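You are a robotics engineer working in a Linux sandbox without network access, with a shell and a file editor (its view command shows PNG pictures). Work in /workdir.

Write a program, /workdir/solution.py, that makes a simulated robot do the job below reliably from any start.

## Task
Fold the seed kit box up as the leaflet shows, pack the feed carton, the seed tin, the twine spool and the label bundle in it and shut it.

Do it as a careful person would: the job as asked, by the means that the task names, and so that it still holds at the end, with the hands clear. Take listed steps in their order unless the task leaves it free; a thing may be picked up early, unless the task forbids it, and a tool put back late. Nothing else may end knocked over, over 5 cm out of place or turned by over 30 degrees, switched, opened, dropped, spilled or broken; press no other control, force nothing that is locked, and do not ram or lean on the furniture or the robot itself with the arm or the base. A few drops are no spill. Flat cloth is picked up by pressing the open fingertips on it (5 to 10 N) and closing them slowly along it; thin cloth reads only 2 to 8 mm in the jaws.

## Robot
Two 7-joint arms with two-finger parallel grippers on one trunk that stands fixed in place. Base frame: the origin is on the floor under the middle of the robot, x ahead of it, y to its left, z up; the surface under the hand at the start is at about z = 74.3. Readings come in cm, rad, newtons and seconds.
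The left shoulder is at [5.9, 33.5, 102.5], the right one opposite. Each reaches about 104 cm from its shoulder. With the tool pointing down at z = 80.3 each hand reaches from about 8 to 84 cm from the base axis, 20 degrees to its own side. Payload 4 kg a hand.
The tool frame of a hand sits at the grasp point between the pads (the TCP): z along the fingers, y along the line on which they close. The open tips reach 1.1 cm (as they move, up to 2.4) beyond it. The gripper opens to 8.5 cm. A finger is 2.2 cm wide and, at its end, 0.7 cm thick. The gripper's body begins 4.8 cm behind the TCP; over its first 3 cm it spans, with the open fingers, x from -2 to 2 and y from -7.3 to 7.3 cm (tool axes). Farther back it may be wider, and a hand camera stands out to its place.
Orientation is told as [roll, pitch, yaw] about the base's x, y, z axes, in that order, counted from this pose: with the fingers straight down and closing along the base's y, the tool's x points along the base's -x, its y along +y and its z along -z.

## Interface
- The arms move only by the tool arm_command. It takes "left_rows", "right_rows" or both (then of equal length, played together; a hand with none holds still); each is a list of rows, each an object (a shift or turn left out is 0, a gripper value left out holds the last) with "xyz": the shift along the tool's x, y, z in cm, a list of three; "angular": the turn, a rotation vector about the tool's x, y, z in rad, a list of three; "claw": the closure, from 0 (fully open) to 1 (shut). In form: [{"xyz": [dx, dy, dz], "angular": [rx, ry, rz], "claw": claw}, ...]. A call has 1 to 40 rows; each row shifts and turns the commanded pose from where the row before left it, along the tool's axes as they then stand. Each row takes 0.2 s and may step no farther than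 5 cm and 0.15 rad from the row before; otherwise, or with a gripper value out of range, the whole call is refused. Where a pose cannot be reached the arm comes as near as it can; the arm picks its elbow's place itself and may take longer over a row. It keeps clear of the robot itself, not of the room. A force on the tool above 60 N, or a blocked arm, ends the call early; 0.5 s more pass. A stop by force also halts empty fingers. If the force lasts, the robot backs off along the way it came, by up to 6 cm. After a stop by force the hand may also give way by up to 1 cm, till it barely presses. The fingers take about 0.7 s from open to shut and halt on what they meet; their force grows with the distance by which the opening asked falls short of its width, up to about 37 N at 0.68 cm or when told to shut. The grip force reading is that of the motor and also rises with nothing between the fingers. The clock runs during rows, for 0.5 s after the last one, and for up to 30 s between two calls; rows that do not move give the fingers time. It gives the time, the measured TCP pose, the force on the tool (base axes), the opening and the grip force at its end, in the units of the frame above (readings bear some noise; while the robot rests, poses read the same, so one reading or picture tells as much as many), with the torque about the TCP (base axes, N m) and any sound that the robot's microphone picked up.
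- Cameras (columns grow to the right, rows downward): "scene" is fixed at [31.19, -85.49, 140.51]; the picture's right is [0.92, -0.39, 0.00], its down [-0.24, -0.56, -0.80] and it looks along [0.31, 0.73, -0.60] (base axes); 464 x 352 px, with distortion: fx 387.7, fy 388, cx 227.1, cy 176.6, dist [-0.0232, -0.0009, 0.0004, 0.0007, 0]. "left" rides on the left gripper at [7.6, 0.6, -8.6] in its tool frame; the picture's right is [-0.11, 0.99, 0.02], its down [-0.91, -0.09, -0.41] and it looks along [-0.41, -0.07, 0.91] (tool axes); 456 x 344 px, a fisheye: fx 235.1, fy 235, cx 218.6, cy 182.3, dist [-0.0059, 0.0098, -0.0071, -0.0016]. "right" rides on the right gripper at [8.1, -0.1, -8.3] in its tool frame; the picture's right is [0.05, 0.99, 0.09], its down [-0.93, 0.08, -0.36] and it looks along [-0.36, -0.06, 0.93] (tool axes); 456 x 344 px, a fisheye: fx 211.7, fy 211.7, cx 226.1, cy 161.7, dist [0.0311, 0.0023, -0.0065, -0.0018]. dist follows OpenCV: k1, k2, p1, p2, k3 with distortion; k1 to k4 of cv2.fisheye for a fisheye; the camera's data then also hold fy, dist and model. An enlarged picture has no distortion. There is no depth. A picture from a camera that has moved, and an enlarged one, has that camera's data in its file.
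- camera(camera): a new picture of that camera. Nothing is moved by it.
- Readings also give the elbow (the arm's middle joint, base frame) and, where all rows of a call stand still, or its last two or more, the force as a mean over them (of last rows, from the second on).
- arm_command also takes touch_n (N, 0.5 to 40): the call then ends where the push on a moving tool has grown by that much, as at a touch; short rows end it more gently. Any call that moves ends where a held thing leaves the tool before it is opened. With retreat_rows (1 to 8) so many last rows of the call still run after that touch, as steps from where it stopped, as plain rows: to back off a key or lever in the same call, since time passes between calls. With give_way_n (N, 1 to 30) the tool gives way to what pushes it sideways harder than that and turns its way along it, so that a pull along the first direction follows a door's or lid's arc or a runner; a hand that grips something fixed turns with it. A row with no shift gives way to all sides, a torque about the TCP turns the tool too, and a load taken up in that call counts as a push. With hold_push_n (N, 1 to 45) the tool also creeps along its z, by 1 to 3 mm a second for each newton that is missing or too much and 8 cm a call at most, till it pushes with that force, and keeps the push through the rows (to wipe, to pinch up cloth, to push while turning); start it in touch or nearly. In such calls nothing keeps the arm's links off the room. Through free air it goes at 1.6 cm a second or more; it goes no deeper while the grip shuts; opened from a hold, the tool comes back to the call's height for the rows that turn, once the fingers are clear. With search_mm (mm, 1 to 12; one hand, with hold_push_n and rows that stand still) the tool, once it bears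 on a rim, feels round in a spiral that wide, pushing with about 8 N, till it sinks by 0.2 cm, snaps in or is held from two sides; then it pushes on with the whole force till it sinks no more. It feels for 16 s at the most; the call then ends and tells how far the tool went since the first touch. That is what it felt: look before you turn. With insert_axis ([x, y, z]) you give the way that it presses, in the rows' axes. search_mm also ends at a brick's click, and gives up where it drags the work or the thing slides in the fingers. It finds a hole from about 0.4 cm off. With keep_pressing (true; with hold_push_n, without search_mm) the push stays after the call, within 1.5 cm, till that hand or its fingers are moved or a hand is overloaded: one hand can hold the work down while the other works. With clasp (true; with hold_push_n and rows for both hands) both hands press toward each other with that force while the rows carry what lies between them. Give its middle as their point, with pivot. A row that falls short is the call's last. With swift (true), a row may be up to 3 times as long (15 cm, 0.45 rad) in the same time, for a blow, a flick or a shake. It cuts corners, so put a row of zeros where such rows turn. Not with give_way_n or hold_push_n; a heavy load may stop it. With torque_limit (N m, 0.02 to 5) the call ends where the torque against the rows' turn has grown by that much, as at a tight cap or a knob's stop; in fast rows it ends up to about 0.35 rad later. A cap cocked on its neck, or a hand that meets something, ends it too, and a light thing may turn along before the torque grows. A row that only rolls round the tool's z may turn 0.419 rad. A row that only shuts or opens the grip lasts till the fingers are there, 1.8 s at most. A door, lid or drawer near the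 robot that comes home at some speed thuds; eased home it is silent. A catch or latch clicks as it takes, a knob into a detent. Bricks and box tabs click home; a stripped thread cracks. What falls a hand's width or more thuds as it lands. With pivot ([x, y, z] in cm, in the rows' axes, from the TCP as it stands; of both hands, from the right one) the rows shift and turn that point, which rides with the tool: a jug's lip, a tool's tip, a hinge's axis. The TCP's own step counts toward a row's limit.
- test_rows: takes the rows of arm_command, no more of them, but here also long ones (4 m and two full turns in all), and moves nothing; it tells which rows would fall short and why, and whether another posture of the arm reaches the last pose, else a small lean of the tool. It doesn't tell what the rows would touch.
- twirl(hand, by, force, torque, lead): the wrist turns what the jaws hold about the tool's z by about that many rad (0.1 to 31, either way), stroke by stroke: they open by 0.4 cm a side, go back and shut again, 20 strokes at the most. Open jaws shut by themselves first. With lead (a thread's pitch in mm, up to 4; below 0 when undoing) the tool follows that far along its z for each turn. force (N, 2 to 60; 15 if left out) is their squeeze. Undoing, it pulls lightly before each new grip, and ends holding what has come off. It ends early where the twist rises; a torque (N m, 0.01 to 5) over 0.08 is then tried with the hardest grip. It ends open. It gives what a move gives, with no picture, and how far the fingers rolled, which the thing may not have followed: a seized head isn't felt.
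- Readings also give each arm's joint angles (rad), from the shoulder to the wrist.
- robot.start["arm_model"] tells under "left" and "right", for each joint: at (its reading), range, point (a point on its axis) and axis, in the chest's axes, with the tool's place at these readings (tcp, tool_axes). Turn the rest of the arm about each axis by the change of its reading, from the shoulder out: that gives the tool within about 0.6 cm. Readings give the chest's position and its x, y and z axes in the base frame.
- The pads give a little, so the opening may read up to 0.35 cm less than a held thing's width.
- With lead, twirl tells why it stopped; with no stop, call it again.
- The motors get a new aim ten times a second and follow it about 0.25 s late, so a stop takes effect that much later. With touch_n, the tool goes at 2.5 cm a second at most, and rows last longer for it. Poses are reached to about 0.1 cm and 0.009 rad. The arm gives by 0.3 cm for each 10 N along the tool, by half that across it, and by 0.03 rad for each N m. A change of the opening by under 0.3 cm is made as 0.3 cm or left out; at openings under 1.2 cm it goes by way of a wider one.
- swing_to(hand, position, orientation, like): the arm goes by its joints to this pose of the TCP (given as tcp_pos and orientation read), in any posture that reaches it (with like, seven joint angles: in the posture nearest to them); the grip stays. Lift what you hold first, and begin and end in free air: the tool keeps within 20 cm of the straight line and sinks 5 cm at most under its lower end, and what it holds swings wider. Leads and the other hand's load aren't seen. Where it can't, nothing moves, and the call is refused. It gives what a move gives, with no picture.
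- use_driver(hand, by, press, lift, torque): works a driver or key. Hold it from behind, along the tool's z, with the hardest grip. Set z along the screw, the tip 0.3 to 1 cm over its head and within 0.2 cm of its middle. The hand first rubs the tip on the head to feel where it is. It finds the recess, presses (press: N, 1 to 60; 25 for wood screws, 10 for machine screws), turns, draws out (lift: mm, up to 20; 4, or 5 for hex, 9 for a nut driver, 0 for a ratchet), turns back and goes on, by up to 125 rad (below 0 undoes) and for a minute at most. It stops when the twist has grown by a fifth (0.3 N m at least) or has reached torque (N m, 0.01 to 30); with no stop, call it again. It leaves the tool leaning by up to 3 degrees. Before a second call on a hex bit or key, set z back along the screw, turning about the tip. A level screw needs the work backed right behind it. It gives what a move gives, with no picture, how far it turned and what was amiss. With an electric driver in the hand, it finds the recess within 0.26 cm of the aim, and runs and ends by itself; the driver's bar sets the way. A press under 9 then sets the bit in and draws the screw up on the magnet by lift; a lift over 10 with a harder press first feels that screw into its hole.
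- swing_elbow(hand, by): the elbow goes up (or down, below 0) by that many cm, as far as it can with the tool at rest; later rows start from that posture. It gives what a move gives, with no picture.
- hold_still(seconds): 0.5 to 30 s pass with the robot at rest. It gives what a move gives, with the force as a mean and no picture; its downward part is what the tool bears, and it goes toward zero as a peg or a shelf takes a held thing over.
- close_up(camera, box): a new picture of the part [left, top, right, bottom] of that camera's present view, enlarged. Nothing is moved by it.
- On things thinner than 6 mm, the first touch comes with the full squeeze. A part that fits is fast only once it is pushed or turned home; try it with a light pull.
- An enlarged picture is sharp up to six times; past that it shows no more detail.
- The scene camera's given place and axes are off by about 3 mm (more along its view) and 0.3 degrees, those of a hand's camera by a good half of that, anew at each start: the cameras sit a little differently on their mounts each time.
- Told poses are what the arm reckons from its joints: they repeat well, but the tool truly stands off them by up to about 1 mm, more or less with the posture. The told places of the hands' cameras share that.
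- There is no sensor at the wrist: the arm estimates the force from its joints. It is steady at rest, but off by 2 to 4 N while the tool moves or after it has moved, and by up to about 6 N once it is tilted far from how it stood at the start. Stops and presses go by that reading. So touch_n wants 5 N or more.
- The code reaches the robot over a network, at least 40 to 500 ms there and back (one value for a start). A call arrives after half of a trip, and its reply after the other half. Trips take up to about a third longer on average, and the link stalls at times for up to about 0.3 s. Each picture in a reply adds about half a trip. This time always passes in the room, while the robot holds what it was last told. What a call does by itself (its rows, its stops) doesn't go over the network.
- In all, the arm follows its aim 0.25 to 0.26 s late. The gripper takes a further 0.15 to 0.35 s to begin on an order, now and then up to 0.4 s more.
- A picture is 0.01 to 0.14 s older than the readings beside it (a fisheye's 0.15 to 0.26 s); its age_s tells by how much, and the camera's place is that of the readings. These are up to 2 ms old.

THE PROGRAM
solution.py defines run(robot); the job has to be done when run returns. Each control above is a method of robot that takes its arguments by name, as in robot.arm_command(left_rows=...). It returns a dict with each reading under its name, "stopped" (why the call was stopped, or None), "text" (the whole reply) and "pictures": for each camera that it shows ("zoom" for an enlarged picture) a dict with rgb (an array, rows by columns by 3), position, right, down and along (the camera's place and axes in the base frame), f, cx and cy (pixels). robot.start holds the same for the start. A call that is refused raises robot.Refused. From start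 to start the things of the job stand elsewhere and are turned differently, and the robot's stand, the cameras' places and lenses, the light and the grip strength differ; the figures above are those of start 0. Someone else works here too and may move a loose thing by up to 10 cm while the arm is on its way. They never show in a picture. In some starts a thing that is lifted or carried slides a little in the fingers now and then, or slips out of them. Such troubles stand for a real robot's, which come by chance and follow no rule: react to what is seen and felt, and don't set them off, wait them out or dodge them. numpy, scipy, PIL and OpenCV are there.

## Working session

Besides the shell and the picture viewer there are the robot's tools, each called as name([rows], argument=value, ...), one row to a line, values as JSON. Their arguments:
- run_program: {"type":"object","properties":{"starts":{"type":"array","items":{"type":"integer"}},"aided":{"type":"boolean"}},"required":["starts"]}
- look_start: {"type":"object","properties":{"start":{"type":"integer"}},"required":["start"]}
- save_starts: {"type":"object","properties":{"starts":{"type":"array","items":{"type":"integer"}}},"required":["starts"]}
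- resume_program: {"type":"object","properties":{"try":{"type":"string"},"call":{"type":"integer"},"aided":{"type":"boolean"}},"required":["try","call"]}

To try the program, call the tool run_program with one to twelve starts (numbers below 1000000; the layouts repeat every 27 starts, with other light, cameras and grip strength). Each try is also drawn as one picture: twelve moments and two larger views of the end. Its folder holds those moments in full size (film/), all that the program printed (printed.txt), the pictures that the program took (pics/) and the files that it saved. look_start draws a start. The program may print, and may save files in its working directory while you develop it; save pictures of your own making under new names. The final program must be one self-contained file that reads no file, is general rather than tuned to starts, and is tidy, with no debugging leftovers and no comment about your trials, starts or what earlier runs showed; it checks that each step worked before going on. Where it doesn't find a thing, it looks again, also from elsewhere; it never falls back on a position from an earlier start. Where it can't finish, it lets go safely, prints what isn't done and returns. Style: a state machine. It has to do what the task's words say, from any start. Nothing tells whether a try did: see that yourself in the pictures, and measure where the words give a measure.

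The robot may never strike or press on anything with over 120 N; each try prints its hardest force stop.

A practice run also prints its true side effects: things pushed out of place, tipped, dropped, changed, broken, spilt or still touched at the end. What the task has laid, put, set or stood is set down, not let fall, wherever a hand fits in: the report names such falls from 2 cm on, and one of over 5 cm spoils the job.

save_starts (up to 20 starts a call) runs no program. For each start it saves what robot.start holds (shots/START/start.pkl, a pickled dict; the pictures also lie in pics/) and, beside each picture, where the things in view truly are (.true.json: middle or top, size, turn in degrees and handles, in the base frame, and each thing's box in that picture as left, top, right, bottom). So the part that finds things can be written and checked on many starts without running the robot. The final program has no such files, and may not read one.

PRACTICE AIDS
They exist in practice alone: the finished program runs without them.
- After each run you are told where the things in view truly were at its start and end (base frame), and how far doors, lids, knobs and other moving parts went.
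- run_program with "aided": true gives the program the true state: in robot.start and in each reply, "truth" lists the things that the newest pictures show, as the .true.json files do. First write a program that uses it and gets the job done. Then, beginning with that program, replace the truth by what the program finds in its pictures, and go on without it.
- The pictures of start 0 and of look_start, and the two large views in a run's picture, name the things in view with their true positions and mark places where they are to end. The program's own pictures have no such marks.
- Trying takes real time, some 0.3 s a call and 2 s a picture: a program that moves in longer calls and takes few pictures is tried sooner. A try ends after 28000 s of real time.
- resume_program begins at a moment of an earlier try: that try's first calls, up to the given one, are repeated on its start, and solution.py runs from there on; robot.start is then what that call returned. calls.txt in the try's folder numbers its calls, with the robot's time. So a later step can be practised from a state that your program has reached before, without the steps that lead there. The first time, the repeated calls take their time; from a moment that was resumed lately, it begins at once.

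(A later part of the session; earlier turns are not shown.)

run_program(starts=[10], aided=true)

```text
start 10: the program ran to its end; ended at 2 s after 6 calls; force stops 0; side effects: none; picture: runs/002_start10/film.png
truly, at the start (base frame, cm): seed kit box middle [44.6, -1.2, 73.3], turned -178.0 degrees; feed carton middle [61.1, -45.2, 74.2], turned 59.0 degrees; seed kit box inside top [44.6, -1.4, 73.5], turned -178.0 degrees; seed tin middle [67.4, 31.7, 74.1], turned -73.0 degrees; twine spool middle [34.4, -48.5, 74.3], turned 79.0 degrees; label bundle middle [49.1, 25.9, 74.0], turned -4.0 degrees; seed kit box lid flap middle [45.8, -32.2, 73.3], turned to 0.0 degrees (shut 90.0, open 0.0); seed kit box lid middle [45.4, -22.3, 73.3], turned to 0.0 degrees (shut 90.0, open 0.0); seed kit box left lid wing middle [56.6, -22.2, 73.3], turned to 0.0 degrees (shut 90.0, open 0.0); seed kit box back wall middle [45.0, -12.0, 73.3], turned to -0.0 degrees (shut 90.0, open 0.0); seed kit box right lid wing middle [34.2, -23.1, 73.3], turned to 0.0 degrees (shut 90.0, open 0.0); seed kit box left back ear middle [57.3, -11.5, 73.3], turned to 0.0 degrees (shut 90.0, open 0.0); seed kit box wall top middle [44.1, 12.6, 73.3], turned to -0.0 degrees (shut 90.0, open 0.0); seed kit box inner wall middle [43.9, 15.5, 73.3], turned to -0.0 degrees (shut 90.0, open 0.0); seed kit box front wall middle [44.2, 9.6, 73.3], turned to -0.0 degrees (shut 90.0, open 0.0); seed kit box right front ear middle [31.9, 9.1, 73.3], turned to -0.0 degrees (shut 90.0, open 0.0)
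truly, at the end (base frame, cm): seed kit box middle [44.6, -1.2, 73.3], turned -178.0 degrees; feed carton middle [61.1, -45.2, 74.2], turned 59.0 degrees; seed kit box inside top [44.6, -1.4, 73.5], turned -178.0 degrees; seed tin middle [67.4, 31.7, 74.1], turned -73.0 degrees; twine spool middle [34.4, -48.5, 74.3], turned 79.0 degrees; label bundle middle [49.1, 25.9, 74.0], turned -4.0 degrees; seed kit box lid flap middle [45.8, -32.2, 73.3], turned to 0.0 degrees (shut 90.0, open 0.0); seed kit box lid middle [45.4, -22.3, 73.3], turned to 0.0 degrees (shut 90.0, open 0.0); seed kit box left lid wing middle [56.6, -22.2, 73.3], turned to 0.0 degrees (shut 90.0, open 0.0); seed kit box back wall middle [45.0, -12.0, 73.3], turned to -0.0 degrees (shut 90.0, open 0.0); seed kit box right lid wing middle [34.2, -23.1, 73.3], turned to 0.0 degrees (shut 90.0, open 0.0); seed kit box left back ear middle [57.3, -11.5, 73.3], turned to 0.0 degrees (shut 90.0, open 0.0); seed kit box wall top middle [44.1, 12.6, 73.3], turned to -0.0 degrees (shut 90.0, open 0.0); seed kit box inner wall middle [43.9, 15.5, 73.3], turned to -0.0 degrees (shut 90.0, open 0.0); seed kit box front wall middle [44.2, 9.6, 73.3], turned to -0.0 degrees (shut 90.0, open 0.0); seed kit box right front ear middle [31.9, 9.1, 73.3], turned to -0.0 degrees (shut 90.0, open 0.0)
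truly, parts that move: seed kit box lid flap turns from 90 (shut) to 0 (open) degrees: 0 at the start, 0 to 0 on the way, 0 at the end; seed kit box lid turns from 90 (shut) to 0 (open) degrees: 0 at the start, 0 to 0 on the way, 0 at the end; seed kit box left lid wing turns from 90 (shut) to 0 (open) degrees: 0 at the start, 0 to 0 on the way, 0 at the end; seed kit box back wall turns from 90 (shut) to 0 (open) degrees: -0 at the start, -0 to -0 on the way, -0 at the end; seed kit box right lid wing turns from 90 (shut) to 0 (open) degrees: 0 at the start, 0 to 0 on the way, 0 at the end; seed kit box left back ear turns from 90 (shut) to 0 (open) degrees: 0 at the start, 0 to 0 on the way, 0 at the end; seed kit box wall top turns from 90 (shut) to 0 (open) degrees: -0 at the start, -0 to -0 on the way, -0 at the end; seed kit box inner wall turns from 90 (shut) to 0 (open) degrees: -0 at the start, -0 to -0 on the way, -0 at the end
r', 'centre': [57.3, -11.5, 73.3], 'handles': [[56.3, -13.8, 73.3]], 'moves': 'turns', 'axis': [-1.0, -0.04, 0.0], 'pivot': [57.2, -8.6, 73.3], 'now': 0.0, 'shut_open': [90.0, 0.0]}
{'name': 'seed kit box wall top', 'centre': [44.1, 12.6, 73.3], 'moves': 'turns', 'axis': [1.0, 0.04, 0.0], 'pivot': [44.1, 12.2, 73.3], 'now': -0.0, 'shut_open': [90.0, 0.0]}
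{'name': 'seed kit box inner wall', 'centre': [43.9, 15.5, 73.3], 'handles': [[43.9, 17.3, 73.3]], 'moves': 'turns', 'axis': [1.0, 0.04, 0.0], 'pivot': [44.0, 12.9, 73.3], 'now': -0.0, 'shut_open': [90.0, 0.0]}
{'name': 'seed kit box front wall', 'centre': [44.2, 9.6, 73.3], 'moves': 'turns', 'axis': [1.0, 0.04, 0.0], 'pivot': [44.3, 6.9, 73.3], 'now': -0.0, 'shut_open': [90.0, 0.0]}
{'name': 'seed kit box right front ear', 'centre': [31.9, 9.1, 73.3], 'handles': [[32.2, 11.3, 73.3]], 'moves': 'turns', 'axis': [1.0, 0.04, 0.0], 'pivot': [31.9, 6.1, 73.3], 'now': -0.0, 'shut_open': [90.0, 0.0]}
{'position': array([ 24.2 ,  -7.66, 186.24]), 'right': array([ 0.1778, -0.9841,  0.    ]), 'down': array([-0.9521, -0.1721, -0.2526]), 'along': array([ 0.2486,  0.0449, -0.9676]), 'f': 1014.2, 'cx': 128.4, 'cy': 423.3, 'age_s': 0.067} (354, 464, 3)
{'position': array([ 24.2 ,  -7.66, 186.24]), 'right': array([ 0.1778, -0.9841,  0.    ]), 'down': array([-0.9521, -0.1721, -0.2526]), 'along': array([ 0.2486,  0.0449, -0.9676]), 'f': 2054.2, 'cx': 229.9, 'cy': 771.6, 'age_s': 0.044} (354, 464, 3)
{'position': array([ 24.2 ,  -7.66, 186.24]), 'right': array([ 0.1778, -0.9841,  0.    ]), 'down': array([-0.9521, -0.1721, -0.2526]), 'along': array([ 0.2486,  0.0449, -0.9676]), 'f': 2055.9, 'cx': -186.5, 'cy': 724.2, 'age_s': 0.088} (354, 464, 3)
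{'position': array([ 24.2 ,  -7.66, 186.24]), 'right': array([ 0.1778, -0.9841,  0.    ]), 'down': array([-0.9521, -0.1721, -0.2526]), 'along': array([ 0.2486,  0.0449, -0.9676]), 'f': 2052.4, 'cx': 230.1, 'cy': 627.8, 'age_s': 0.075} (354, 464, 3)
{'position': array([ 24.2 ,  -7.66, 186.24]), 'right': array([ 0.1778, -0.9841,  0.    ]), 'down': array([-0.9521, -0.1721, -0.2526]), 'along': array([ 0.2486,  0.0449, -0.9676]), 'f': 2026.1, 'cx': -156.9, 'cy': 562.7, 'age_s': 0.052} (354, 464, 3)
{'position': array([ 24.2 ,  -7.66, 186.24]), 'right': array([ 0.1778, -0.9841,  0.    ]), 'down': array([-0.9521, -0.1721, -0.2526]), 'along': array([ 0.2486,  0.0449, -0.9676]), 'f': 1896.4, 'cx': 137.3, 'cy': 483.0, 'age_s': 0.04} (354, 464, 3)
4.42 times; it has an f, cx and cy of its own
```

```bash
cd /workdir; ls runs/002_start10 runs/002_start10/*/; cat runs/002_start10/calls.txt; python3 -c "
from PIL import Image
W=Image.new('RGB',(928*2,708*2))
for k,i in enumerate([1,2,3,4]):
    im=Image.open(f'runs/002_start10/leaf{i}.png'); W.paste(im.resize((928,708),Image.LANCZOS),((k%2)*928,(k//2)*708))
W.save('v/leaf.png')"; head -16 runs/002_start10/printed.txt
```

```text
runs/002_start10:
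calls.txt
film
film.png
leaf0.png
leaf1.png
leaf2.png
leaf3.png
leaf4.png
leaf5.png
pics
printed.txt
solution.py

runs/002_start10/film/:
00_0s.png
01_0s.png
02_0s.png
03_0s.png
04_0s.png
05_0s.png
06_2s.png
07_2s.png
08_2s.png
09_2s.png
10_2s.png
11_2s.png

runs/002_start10/pics/:
000_left.json
000_left.png
000_right.json
000_right.png
000_scene.json
000_scene.png
001_zoom.json
001_zoom.png
002_zoom.json
002_zoom.png
003_zoom.json
003_zoom.png
004_zoom.json
004_zoom.png
005_zoom.json
005_zoom.png
006_zoom.json
006_zoom.png
1 0.1 s close_up
2 0.4 s close_up
3 0.7 s close_up
4 1.0 s close_up
5 1.3 s close_up
6 1.7 s close_up
{'name': 'seed kit box', 'centre': [44.6, -1.2, 73.3], 'size': [19.3, 16.3, 0.3], 'yaw': -178.0, 'tilt': 0, 'foot_top_z': [73.2, 73.5]}
{'name': 'feed carton', 'centre': [61.1, -45.2, 74.2], 'size': [7.5, 4.8, 2.0], 'yaw': 59.0, 'tilt': 0, 'foot_top_z': [73.2, 75.2]}
{'name': 'seed kit box inside', 'top': [44.6, -1.4, 73.5], 'size': [16.6, 12.6], 'yaw': -178.0}
{'name': 'seed tin', 'centre': [67.4, 31.7, 74.1], 'size': [5.2, 5.2, 1.8], 'yaw': -73.0, 'tilt': 0, 'foot_top_z': [73.2, 75.0]}
{'name': 'twine spool', 'centre': [34.4, -48.5, 74.3], 'size': [4.5, 4.5, 2.2], 'yaw': 79.0, 'tilt': 0, 'foot_top_z': [73.2, 75.3]}
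{'name': 'label bundle', 'centre': [49.1, 25.9, 74.0], 'size': [9.5, 1.8, 1.6], 'yaw': -4.0, 'tilt': 0, 'foot_top_z': [73.2, 74.8]}
{'name': 'seed kit box lid flap', 'centre': [45.8, -32.2, 73.3], 'handles': [[45.8, -33.7, 73.3]], 'moves': 'turns', 'axis': [-1.0, -0.04, 0.0], 'pivot': [45.7, -30.0, 73.3], 'now': 0.0, 'shut_open': [90.0, 0.0]}
{'name': 'seed kit box lid', 'centre': [45.4, -22.3, 73.3], 'moves': 'turns', 'axis': [-1.0, -0.04, 0.0], 'pivot': [45.1, -14.7, 73.3], 'now': 0.0, 'shut_open': [90.0, 0.0]}
{'name': 'seed kit box left lid wing', 'centre': [56.6, -22.2, 73.3], 'handles': [[58.3, -23.4, 73.3]], 'moves': 'turns', 'axis': [0.04, -1.0, 0.0], 'pivot': [54.6, -22.0, 73.3], 'now': 0.0, 'shut_open': [90.0, 0.0]}
{'name': 'seed kit box back wall', 'centre': [45.0, -12.0, 73.3], 'moves': 'turns', 'axis': [-1.0, -0.04, 0.0], 'pivot': [44.9, -9.4, 73.3], 'now': -0.0, 'shut_open': [90.0, 0.0]}
{'name': 'seed kit box right lid wing', 'centre': [34.2, -23.1, 73.3], 'handles': [[32.6, -24.4, 73.3]], 'moves': 'turns', 'axis': [-0.04, 1.0, 0.0], 'pivot': [36.2, -22.7, 73.3], 'now': 0.0, 'shut_open': [90.0, 0.0]}
{'name': 'seed kit box left back ear', 'centre': [57.3, -11.5, 73.3], 'handles': [[56.3, -13.8, 73.3]], 'moves': 'turns', 'axis': [-1.0, -0.04, 0.0], 'pivot': [57.2, -8.6, 73.3], 'now': 0.0, 'shut_open': [90.0, 0.0]}
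{'name': 'seed kit box wall top', 'centre': [44.1, 12.6, 73.3], 'moves': 'turns', 'axis': [1.0, 0.04, 0.0], 'pivot': [44.1, 12.2, 73.3], 'now': -0.0, 'shut_open': [90.0, 0.0]}
{'name': 'seed kit box inner wall', 'centre': [43.9, 15.5, 73.3], 'handles': [[43.9, 17.3, 73.3]], 'moves': 'turns', 'axis': [1.0, 0.04, 0.0], 'pivot': [44.0, 12.9, 73.3], 'now': -0.0, 'shut_open': [90.0, 0.0]}
{'name': 'seed kit box front wall', 'centre': [44.2, 9.6, 73.3], 'moves': 'turns', 'axis': [1.0, 0.04, 0.0], 'pivot': [44.3, 6.9, 73.3], 'now': -0.0, 'shut_open': [90.0, 0.0]}
{'name': 'seed kit box right front ear', 'centre': [31.9, 9.1, 73.3], 'handles': [[32.2, 11.3, 73.3]], 'moves': 'turns', 'axis': [1.0, 0.04, 0.0], 'pivot': [31.9, 6.1, 73.3], 'now': -0.0, 'shut_open': [90.0, 0.0]}
```

View /workdir/v/leaf.png

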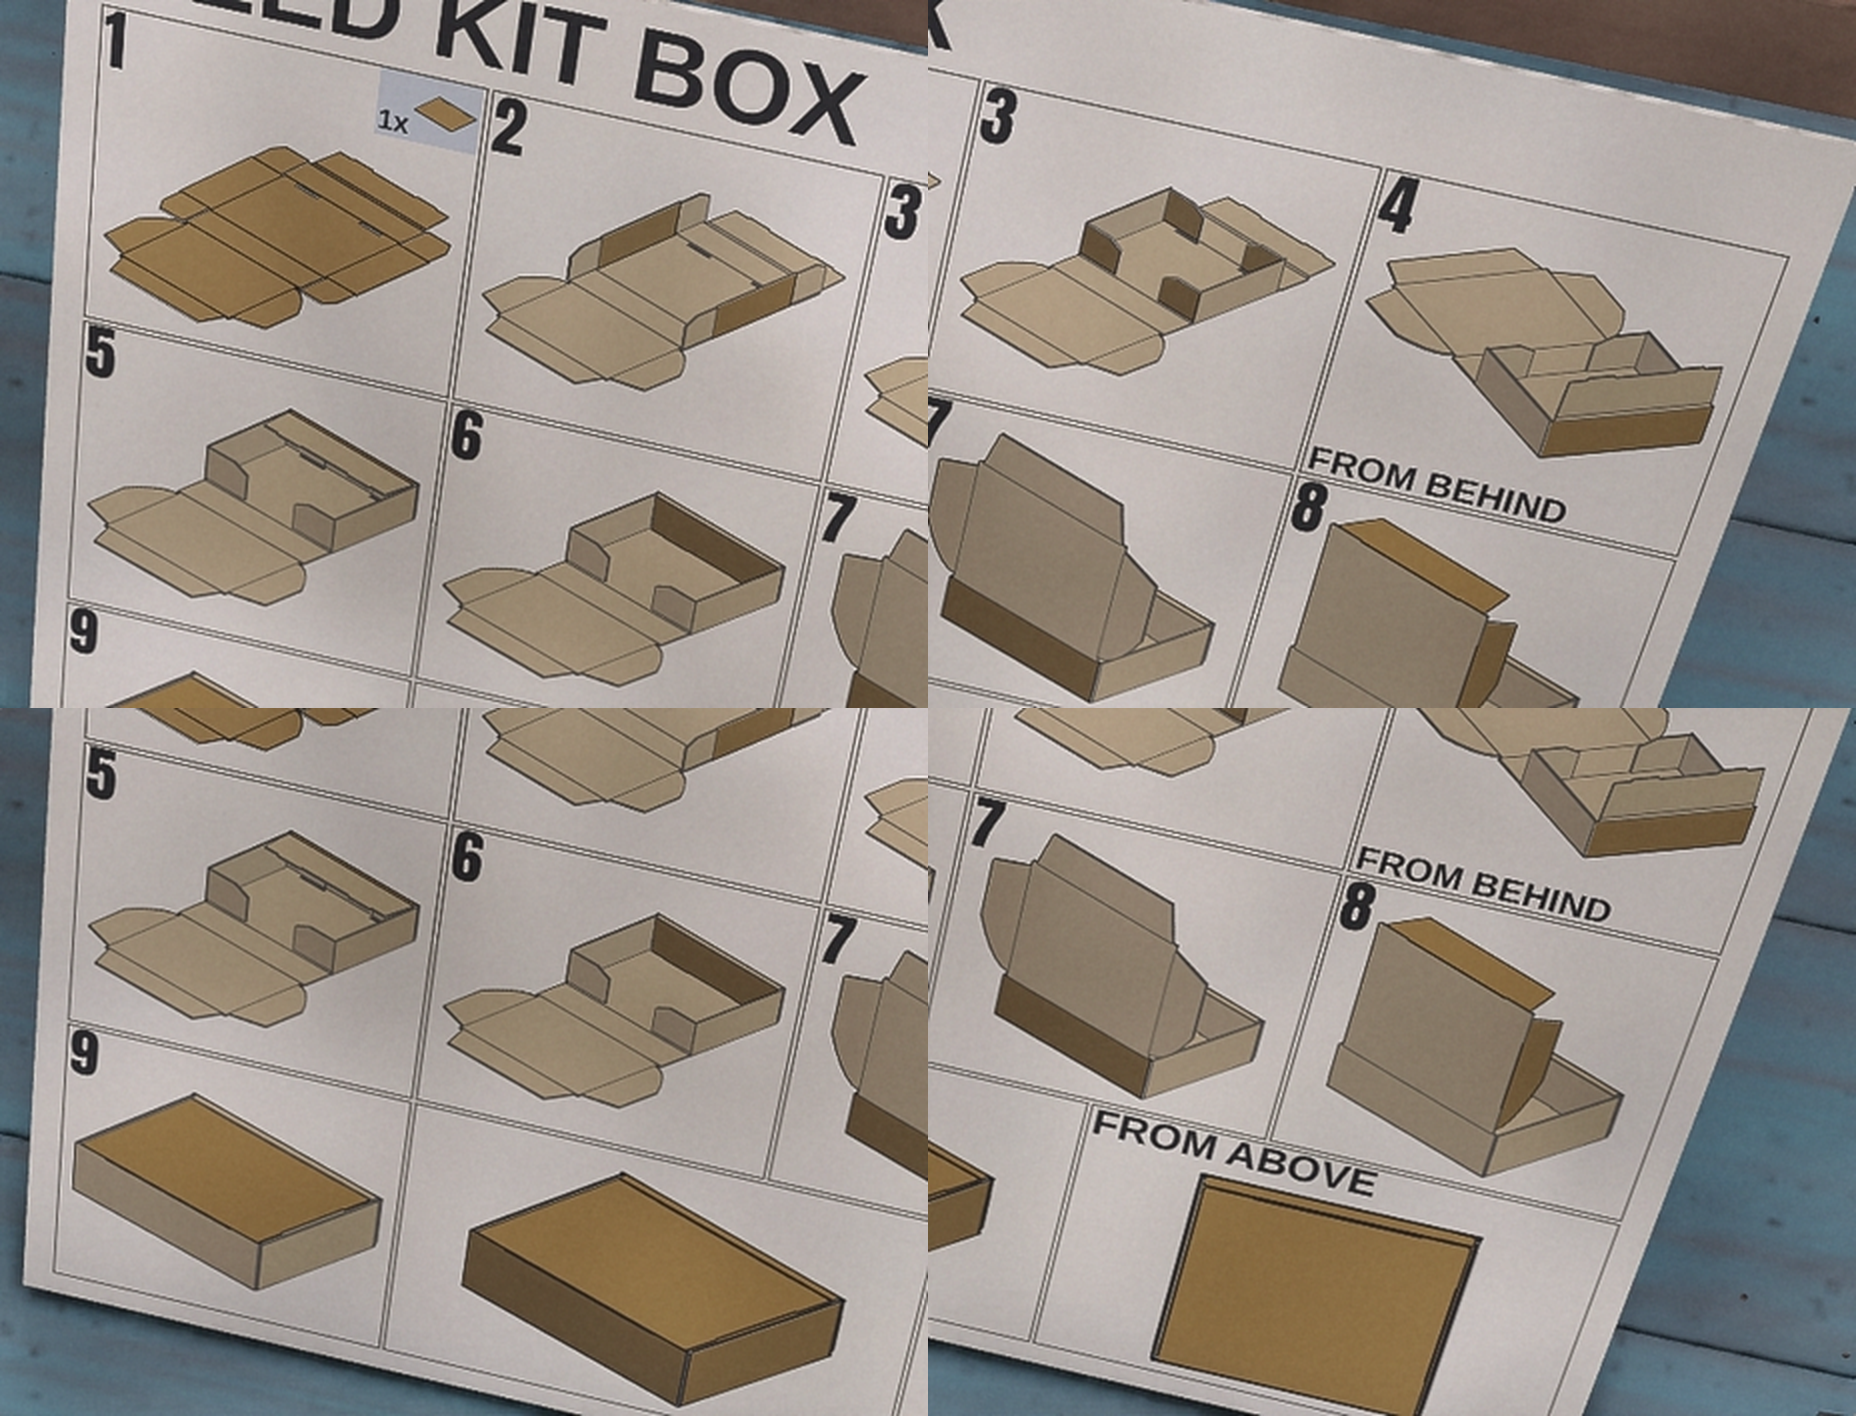

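```bash
cd /workdir
cat > lib.py <<'E'
import numpy as np, cv2
from scipy.spatial.transform import Rotation as Rot
R0=np.diag([-1.,1.,-1.])
def rpyR(o): return Rot.from_euler('xyz',o).as_matrix()@R0
def project(p,X):
    d=np.asarray(X,float)-np.asarray(p['position'])
    x,y,z=d@np.asarray(p['right']),d@np.asarray(p['down']),d@np.asarray(p['along'])
    m=p.get('model'); fy=p.get('fy',p['f'])
    if m=='fisheye':
        r=np.hypot(x,y)+1e-9; t=np.arctan2(r,z); k=p['dist']
        td=t*(1+k[0]*t**2+k[1]*t**4+k[2]*t**6+k[3]*t**8); a,b=x/r*td,y/r*td
    else:
        z=np.maximum(z,1e-3); a,b=x/z,y/z
        if m=='radial':
            k1,k2,p1,p2,k3=p['dist']; r2=a*a+b*b; g=1+k1*r2+k2*r2**2+k3*r2**3
            a,b=a*g+2*p1*a*b+p2*(r2+2*a*a),b*g+p1*(r2+2*b*b)+2*p2*a*b
    return np.stack([p['f']*a+p['cx'],fy*b+p['cy']],-1)
def load(path):
    import json
    from PIL import Image
    p=json.load(open(path+'.json')); p['rgb']=np.array(Image.open(path+'.png').convert('RGB')); return p
E
cat > solution.py <<'E'
import numpy as np, pickle, time
from scipy.spatial.transform import Rotation as Rot
R0=np.diag([-1.,1.,-1.])
def rpyR(o): return Rot.from_euler('xyz',o).as_matrix()@R0
def rows_to(r,h,p,R,claw=None):
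    p0=np.array(r[h+'_tcp_pos']); Ra=rpyR(r[h+'_orientation'])
    rv=Rot.from_matrix(Ra.T@R).as_rotvec(); d=np.array(p)-p0
    n=int(max(np.linalg.norm(d)/4,np.linalg.norm(rv)/.14))+1
    out=[]
    for i in range(n):
        Ri=Ra@Rot.from_rotvec(rv*i/n).as_matrix()
        out.append({'xyz':(Ri.T@d/n).tolist(),'angular':(rv/n).tolist()})
        if claw is not None: out[-1]['claw']=claw
    return out
def run(robot):
    r=robot.start
    t=time.time()
    r=robot.arm_command(left_rows=rows_to(r,'left',[45,40,100],R0,1.0))
    print(r['text'],list(r),list(r['pictures']),len(r.get('truth',[])),time.time()-t)
    for y in (-25,-10,8):
        r=robot.arm_command(right_rows=rows_to(r,'right',[51,y,98],rpyR([0,0.3,0])))
        print(r['right_tcp_pos'],r['right_orientation'])
        c=robot.camera(camera='right')
        c=robot.close_up(camera='right',box=[106,20,346,200])
        c=robot.close_up(camera='right',box=[106,100,346,280])
    r=robot.arm_command(right_rows=rows_to(r,'right',[45,-50,100],R0))
    robot.camera(camera='scene')
    c=robot.close_up(camera='scene',box=[130,130,360,300])
    pickle.dump(c['truth'],open('truth.pkl','wb'))
    robot.close_up(camera='scene',box=[130,140,250,230])
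    robot.close_up(camera='scene',box=[240,150,360,240])
    # look at the left gripper with the right camera
    r=robot.arm_command(left_rows=rows_to(r,'left',[50,12,90],R0,1.0))
    r=robot.arm_command(right_rows=rows_to(r,'right',[52,-14,98],rpyR([1.45,0,0])@Rot.from_rotvec([0,0.38,0]).as_matrix()))
    print(r['right_tcp_pos'],r['right_orientation'],r['stopped'])
    robot.camera(camera='right');robot.close_up(camera='right',box=[66,40,386,280]);robot.close_up(camera='right',box=[166,160,286,250])
    for cl in (1,0.5,0):
        r=robot.arm_command(left_rows=rows_to(r,'left',[50,12,90],rpyR([0,0,-1.5708]),cl)+[{}]*5)
        print(r['left_tcp_pos'],r['left_orientation'],r['left_joint angles'],r['left_grip_width'],r['stopped'])
        robot.close_up(camera='right',box=[66,40,386,280]);robot.close_up(camera='right',box=[166,160,286,250])
    print(time.time()-t)
E
```

```text
(no output)
```

run_program(starts=[10], aided=true)

```text
start 10: the program ran to its end; ended at 27 s after 32 calls; force stops 0; side effects: none; picture: runs/003_start10/film.png
truly, at the start (base frame, cm): seed kit box middle [44.6, -1.2, 73.3], turned -178.0 degrees; feed carton middle [61.1, -45.2, 74.2], turned 59.0 degrees; seed kit box inside top [44.6, -1.4, 73.5], turned -178.0 degrees; seed tin middle [67.4, 31.7, 74.1], turned -73.0 degrees; twine spool middle [34.4, -48.5, 74.3], turned 79.0 degrees; label bundle middle [49.1, 25.9, 74.0], turned -4.0 degrees; seed kit box lid flap middle [45.8, -32.2, 73.3], turned to 0.0 degrees (shut 90.0, open 0.0); seed kit box lid middle [45.4, -22.3, 73.3], turned to 0.0 degrees (shut 90.0, open 0.0); seed kit box left lid wing middle [56.6, -22.2, 73.3], turned to 0.0 degrees (shut 90.0, open 0.0); seed kit box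 back wall middle [45.0, -12.0, 73.3], turned to -0.0 degrees (shut 90.0, open 0.0); seed kit box right lid wing middle [34.2, -23.1, 73.3], turned to 0.0 degrees (shut 90.0, open 0.0); seed kit box left back ear middle [57.3, -11.5, 73.3], turned to 0.0 degrees (shut 90.0, open 0.0); seed kit box wall top middle [44.1, 12.6, 73.3], turned to -0.0 degrees (shut 90.0, open 0.0); seed kit box inner wall middle [43.9, 15.5, 73.3], turned to -0.0 degrees (shut 90.0, open 0.0); seed kit box front wall middle [44.2, 9.6, 73.3], turned to -0.0 degrees (shut 90.0, open 0.0); seed kit box right front ear middle [31.9, 9.1, 73.3], turned to -0.0 degrees (shut 90.0, open 0.0)
truly, at the end (base frame, cm): seed kit box middle [44.6, -1.2, 73.3], turned -178.0 degrees; feed carton middle [61.1, -45.2, 74.2], turned 59.0 degrees; seed kit box inside top [44.6, -1.4, 73.5], turned -178.0 degrees; seed tin middle [67.4, 31.7, 74.1], turned -73.0 degrees; twine spool middle [34.4, -48.5, 74.3], turned 79.0 degrees; label bundle middle [49.1, 25.9, 74.0], turned -4.0 degrees; seed kit box wall top middle [44.1, 12.6, 73.3], turned to -0.0 degrees (shut 90.0, open 0.0); seed kit box front wall middle [44.2, 9.6, 73.3], turned to -0.0 degrees (shut 90.0, open 0.0); seed kit box inner wall middle [43.9, 15.5, 73.3], turned to -0.0 degrees (shut 90.0, open 0.0); seed kit box left front ear middle [56.5, 10.0, 73.3], turned to -0.0 degrees (shut 90.0, open 0.0); seed kit box left side middle [56.9, -0.8, 73.3], turned to 0.0 degrees (shut 90.0, open 0.0); seed kit box right front ear middle [31.9, 9.1, 73.3], turned to -0.0 degrees (shut 90.0, open 0.0); seed kit box left back ear middle [57.3, -11.5, 73.3], turned to 0.0 degrees (shut 90.0, open 0.0); seed kit box back wall middle [45.0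, -12.0, 73.3], turned to -0.0 degrees (shut 90.0, open 0.0); seed kit box left lid wing middle [56.6, -22.2, 73.3], turned to 0.0 degrees (shut 90.0, open 0.0); seed kit box lid middle [45.4, -22.3, 73.3], turned to 0.0 degrees (shut 90.0, open 0.0)
truly, parts that move: seed kit box lid flap turns from 90 (shut) to 0 (open) degrees: 0 at the start, 0 to 0 on the way, 0 at the end; seed kit box lid turns from 90 (shut) to 0 (open) degrees: 0 at the start, 0 to 0 on the way, 0 at the end; seed kit box left lid wing turns from 90 (shut) to 0 (open) degrees: 0 at the start, 0 to 0 on the way, 0 at the end; seed kit box back wall turns from 90 (shut) to 0 (open) degrees: -0 at the start, -0 to -0 on the way, -0 at the end; seed kit box right lid wing turns from 90 (shut) to 0 (open) degrees: 0 at the start, 0 to 0 on the way, 0 at the end; seed kit box left back ear turns from 90 (shut) to 0 (open) degrees: 0 at the start, 0 to 0 on the way, 0 at the end; seed kit box wall top turns from 90 (shut) to 0 (open) degrees: -0 at the start, -0 to -0 on the way, -0 at the end; seed kit box inner wall turns from 90 (shut) to 0 (open) degrees: -0 at the start, -0 to -0 on the way, -0 at the end
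time_s: 2.0
left_tcp_pos: [45.0, 39.97, 99.97]
left_orientation: [-0.004, -0.002, 0.002]
left_contact_force: [-1.1, -0.7, -1.1]
left_torque: [0.05, -0.22, -0.08]
left_grip_width: 0.0
left_grasp_force: 23.6
left_joint angles: [-0.752, 0.349, -0.766, 1.696, 0.253, 1.197, 3.061]
left_elbow: [15.7, 43.09, 142.2]
right_tcp_pos: [50.58, -27.63, 100.12]
right_orientation: [0.002, 0.0, -0.002]
right_contact_force: [-0.7, -0.7, -0.2]
right_torque: [0.05, -0.02, 0.0]
right_grip_width: 8.51
right_grasp_force: 0.0
right_joint angles: [-0.522, 0.585, -1.059, 1.518, 0.517, 1.342, 2.555]
right_elbow: [25.3, -45.1, 137.89]
left joints allow a turn about the tool's z of: [0.873, -6.283]
chest position: [0.01, -0.02, 102.49]
chest axes: [[1.0, 0.0001, 0.0], [-0.0001, 1.0, 0.0001], [0.0, -0.0001, 1.0]] ['stopped', 'text', 'time_s', 'left_tcp_pos', 'left_orientation', 'left_contact_force', 'left_torque', 'left_grip_width', 'left_grasp_force', 'left_joint angles', 'left_elbow', 'right_tcp_pos', 'right_orientation', 'right_contact_force', 'right_torque', 'right_grip_width', 'right_grasp_force', 'right_joint angles', 'right_elbow', "left joints allow a turn about the tool's z of", 'chest position', 'chest axes', 'truth', 'pictures'] [] 16 1.5417163372039795
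[50.95, -24.95, 97.97] [-0.003, 0.3, 0.003]
[51.11, -10.02, 98.07] [0.0, 0.302, -0.005]
[50.99, 7.98, 97.96] [0.004, 0.299, 0.003]
[52.05, -13.98, 98.01] [1.459, 0.04, 0.382] None
[49.8, 12.0, 89.93] [-0.004, 0.002, -1.401] [-0.12, 1.503, -2.049, 1.566, 1.494, 2.049, 3.061] 0.0 None
[49.67, 11.97, 89.99] [0.007, 0.002, -1.408] [-0.12, 1.499, -2.047, 1.578, 1.496, 2.047, 3.06] 4.25 None
[49.55, 11.95, 89.98] [0.007, 0.002, -1.417] [-0.12, 1.499, -2.046, 1.581, 1.492, 2.046, 3.063] 8.51 None
37.02458596229553
```

```bash
cd /workdir; ls runs/003_start10/pics | grep png | tr '\n' ' '; cat > mont.py <<'E'
import sys,glob
from PIL import Image,ImageDraw
# usage: mont.py out cols scale files...
out,cols,sc=sys.argv[1],int(sys.argv[2]),float(sys.argv[3]); fs=sys.argv[4:]
w,h=int(464*sc),int(352*sc)
W=Image.new('RGB',(w*cols,h*((len(fs)+cols-1)//cols)))
for i,f in enumerate(fs):
    im=Image.open(f).convert('RGB'); k=min(w/im.width,h/im.height); im=im.resize((int(im.width*k),int(im.height*k)),Image.LANCZOS)
    ImageDraw.Draw(im).text((3,3),f.split('/')[-1],fill=(255,0,0))
    W.paste(im,((i%cols)*w,(i//cols)*h))
W.save(out)
E
python3 mont.py v/m.png 4 0.9 $(ls runs/003_start10/pics/*.png | tail -n 16)
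```

```text
000_left.png 000_right.png 000_scene.png 003_right.png 004_zoom.png 005_zoom.png 008_right.png 009_zoom.png 010_zoom.png 012_right.png 013_zoom.png 014_zoom.png 017_scene.png 018_zoom.png 019_zoom.png 020_zoom.png 024_right.png 025_zoom.png 026_zoom.png 028_zoom.png 029_zoom.png 032_zoom.png 033_zoom.png 035_zoom.png 036_zoom.png 
```

View /workdir/v/m.png

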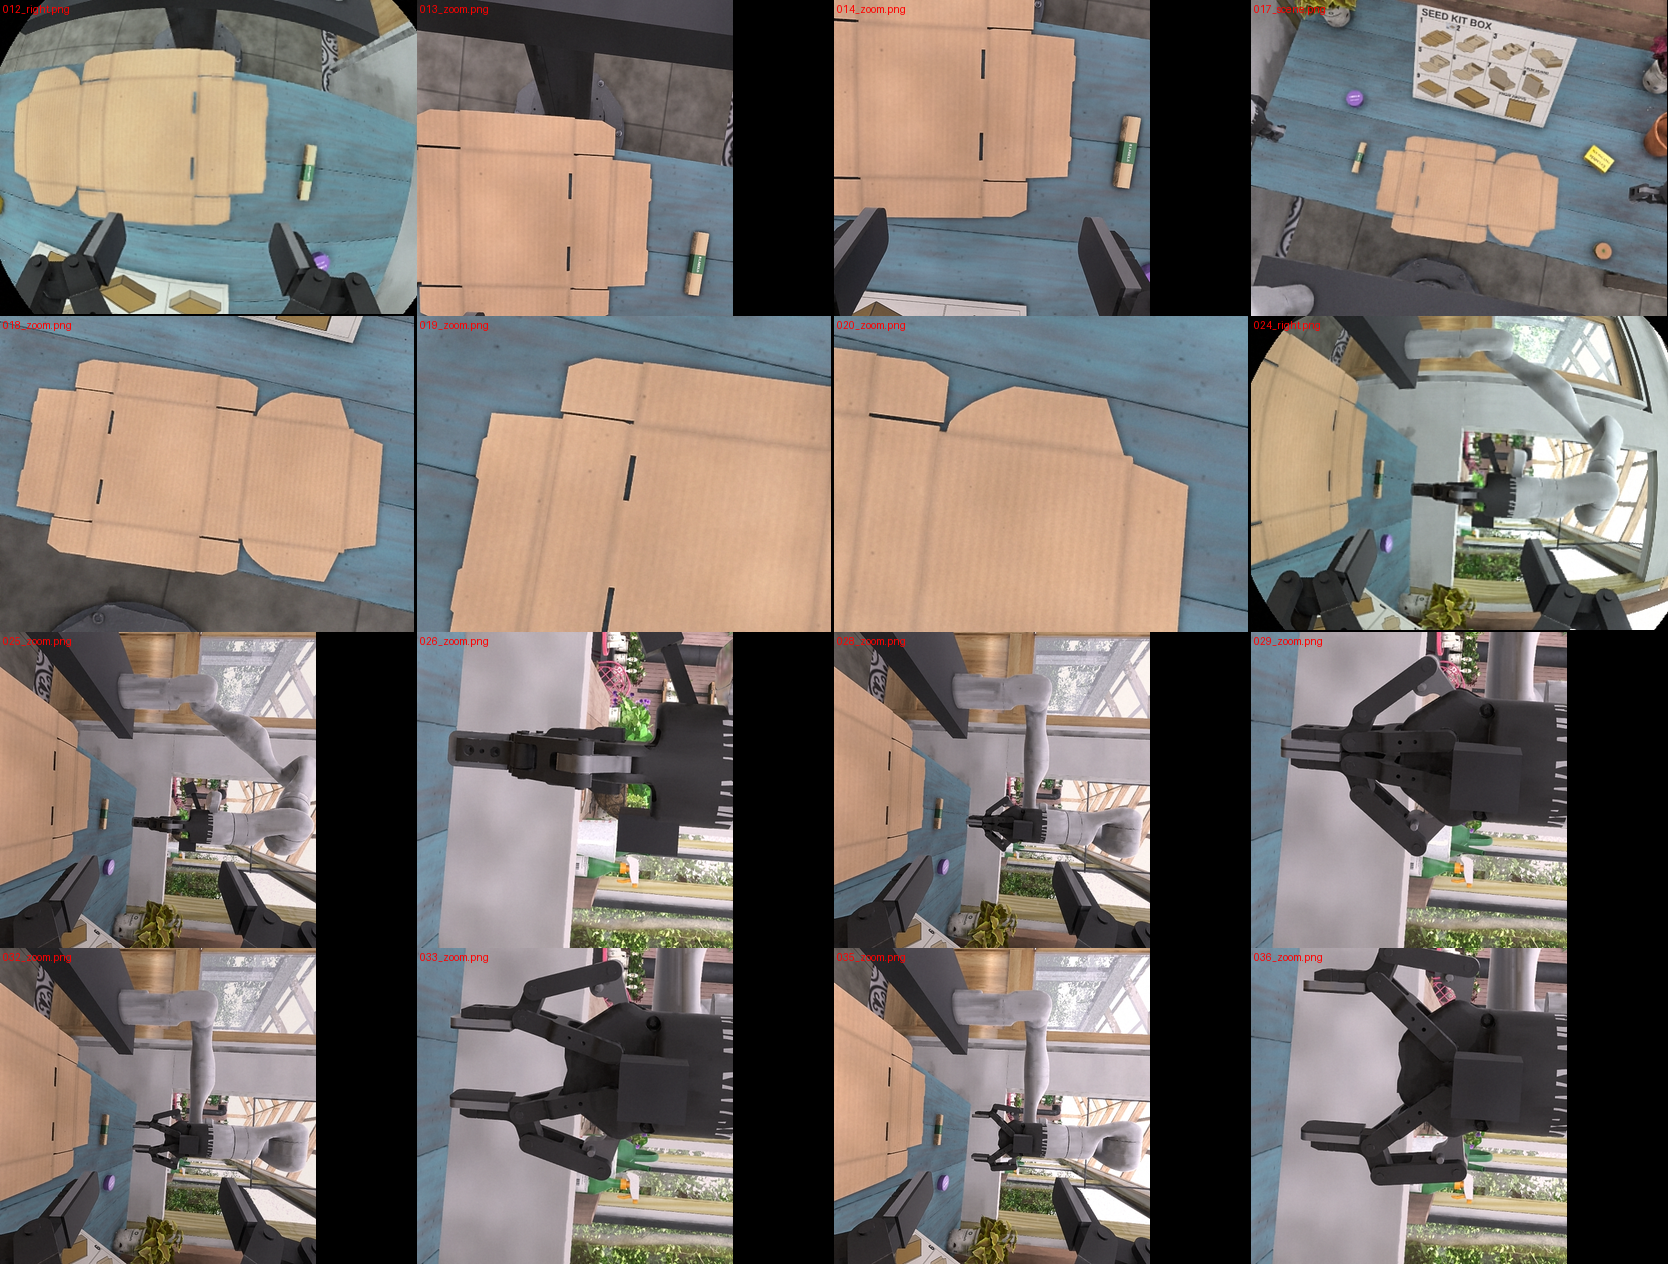

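```bash
cd /workdir; cat > rect.py <<'E'
from lib import *
import json,glob
from PIL import Image
# pivots in box frame averaged over starts
acc={}
for s in range(20):
    T={}
    for c in ('scene','left','right'):
        for t in json.load(open(f'shots/{s}/pics/000_{c}.true.json'))['things']: T[t['name'].replace('seed kit box','').strip()]=t
    c=np.array(T['']['centre'][:2])
    far=[k for k in ('lid flap','lid','back wall') if k in T]
    if not far: continue
    u=c-np.array(T[far[0]]['centre'][:2]); u/=np.linalg.norm(u); v=np.array([-u[1],u[0]])
    for k,t in T.items():
        if 'pivot' in t:
            f=lambda q:[(np.array(q[:2])-c)@u,(np.array(q[:2])-c)@v,q[2]-T['']['foot_top_z'][0]]
            acc.setdefault(k,[]).append(f(t['pivot'])+f(t['centre'])+(f(t['handles'][0]) if 'handles' in t else []))
for k,a in sorted(acc.items()): print(k,len(a),np.round(np.mean(a,0),2),np.round(np.std(a,0).max(),2))
p=load('runs/003_start10/pics/018_zoom')
a=np.radians(92.3);u=np.array([np.cos(a),np.sin(a),0]);v=np.array([-u[1],u[0],0]);c=np.array([44.6,-1.2,73.45])
S=32
U,V=np.meshgrid(np.arange(-35,21,1/S),np.arange(17,-17,-1/S))
q=project(p,c+U[...,None]*u+V[...,None]*v).astype(np.float32)
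im=cv2.remap(p['rgb'],q[...,0],q[...,1],cv2.INTER_CUBIC)
for x in range(-35,21,5): cv2.line(im,((x+35)*S,0),((x+35)*S,34*S),(255,0,0),1); cv2.putText(im,str(x),((x+35)*S,15),0,.5,(255,255,0))
for y in range(-15,16,5): cv2.line(im,(0,(17-y)*S),(56*S,(17-y)*S),(255,0,0),1); cv2.putText(im,str(y),(0,(17-y)*S),0,.5,(255,255,0))
Image.fromarray(im).save('v/m.png')
E
python3 rect.py
```

```text
back wall 18 [ -8.16   0.     0.13 -10.83   0.     0.13] 0.04
front wall 17 [8.160e+00 1.000e-02 1.400e-01 1.082e+01 0.000e+00 1.400e-01] 0.05
inner wall 15 [ 1.415e+01 -0.000e+00  1.400e-01  1.675e+01  1.000e-02  1.400e-01
  1.856e+01  1.000e-02  1.400e-01] 0.06
left back ear 6 [ -7.84 -12.39   0.1  -10.76 -12.31   0.1  -13.02 -11.27   0.1 ] 0.06
left front ear 8 [  7.83 -12.36   0.14  10.75 -12.3    0.14  13.03 -11.22   0.14] 0.05
left lid wing 11 [-21.13  -9.21   0.11 -21.46 -11.24   0.11 -22.71 -12.91   0.11] 0.04
left side 9 [-1.000e-02 -9.650e+00  1.200e-01 -0.000e+00 -1.232e+01  1.200e-01] 0.05
lid 19 [-13.47  -0.     0.13 -21.12  -0.     0.13] 0.05
lid flap 17 [-2.875e+01 -1.000e-02  1.300e-01 -3.098e+01 -0.000e+00  1.300e-01
 -3.245e+01  0.000e+00  1.300e-01] 0.05
right back ear 14 [ -7.84  12.37   0.14 -10.78  12.31   0.14 -13.03  11.88   0.14] 0.05
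right front ear 16 [ 7.82 12.37  0.12 10.75 12.3   0.12 13.01 11.88  0.12] 0.05
right lid wing 19 [-21.14   9.21   0.13 -21.47  11.24   0.13 -22.71  12.9    0.13] 0.05
right side 13 [-0.    9.65  0.14 -0.02 12.33  0.14] 0.05
wall top 17 [13.46 -0.    0.14 13.82 -0.    0.14] 0.06
```

View /workdir/v/m.png

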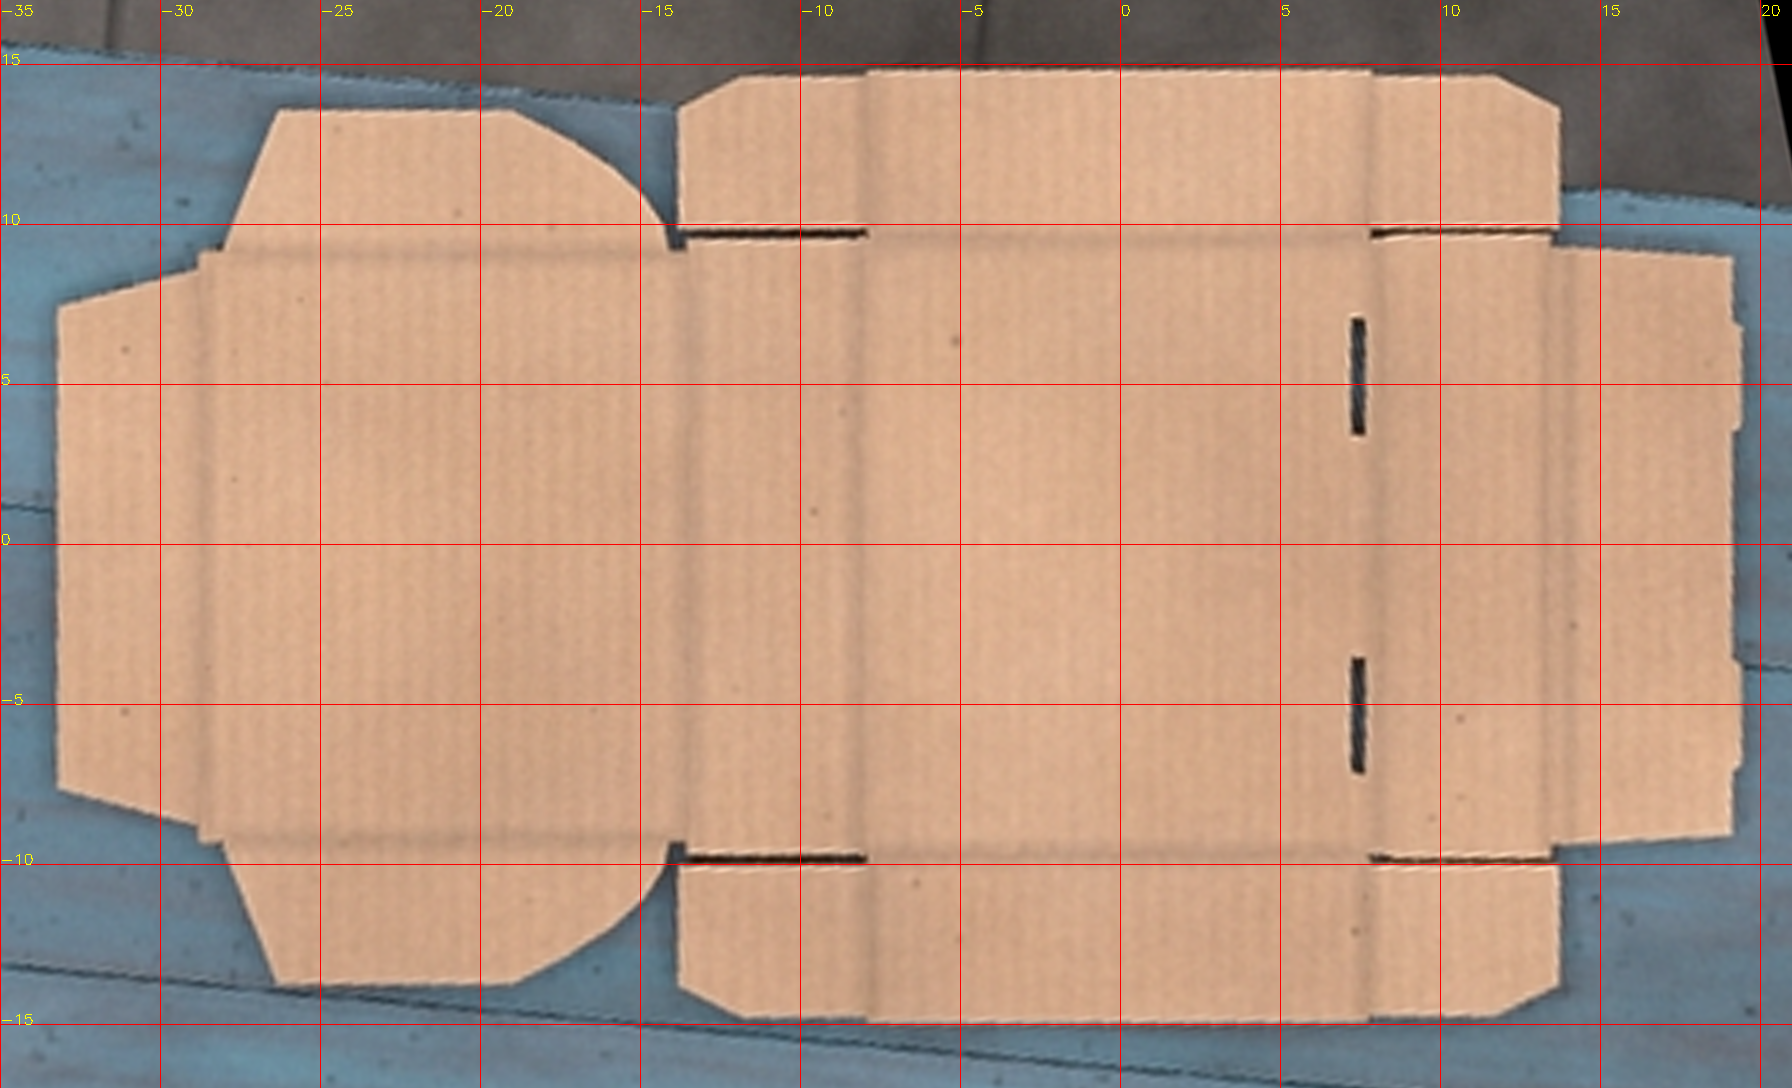

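```bash
cd /workdir
cat > g.py <<'E'
from lib import *
from PIL import Image
S=22; out=[]
for n,tcp,o,ax in (('026',[50,12,90],0,0),('029',[49.8,12,89.93],-1.401,1),('033',[49.67,11.97,89.99],-1.408,1),('036',[49.55,11.95,89.98],-1.417,1)):
    p=load(f'runs/003_start10/pics/{n}_zoom'); R=rpyR([0,0,o])
    A,Z=np.meshgrid(np.arange(-8,8,1/S),np.arange(-16,4,1/S))
    q=project(p,np.array(tcp)+A[...,None]*R[:,ax]+Z[...,None]*R[:,2]).astype(np.float32)
    im=cv2.remap(p['rgb'],q[...,0],q[...,1],cv2.INTER_CUBIC); im=(255*(im/255.)**.6).astype(np.uint8)
    for x in range(-8,9,2): cv2.line(im,((x+8)*S,0),((x+8)*S,20*S),(255,0,0),1); cv2.putText(im,str(x),((x+8)*S,15),0,.4,(0,0,255))
    for y in range(-16,5,2): cv2.line(im,(0,(16+y)*S),(56*S,(16+y)*S),(255,0,0),1); cv2.putText(im,str(y),(0,(16+y)*S),0,.4,(0,0,255))
    out.append(im)
p=load(f'runs/003_start10/pics/025_zoom'); R=R0; S=10
A,Z=np.meshgrid(np.arange(-15,15,1/S),np.arange(-40,4,1/S))
q=project(p,np.array([50,12,90])+A[...,None]*R[:,0]+Z[...,None]*R[:,2]).astype(np.float32)
im=cv2.remap(p['rgb'],q[...,0],q[...,1],cv2.INTER_CUBIC)
for x in range(-15,15,5): cv2.line(im,((x+15)*S,0),((x+15)*S,44*S),(255,0,0),1); cv2.putText(im,str(x),((x+15)*S,15),0,.4,(0,0,255))
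for y in range(-40,5,5): cv2.line(im,(0,(40+y)*S),(56*S,(40+y)*S),(255,0,0),1); cv2.putText(im,str(y),(0,(40+y)*S),0,.4,(0,0,255))
Image.fromarray(np.hstack(out+[im])).save('v/m.png')
E
python3 g.py
```

```text
(no output)
```

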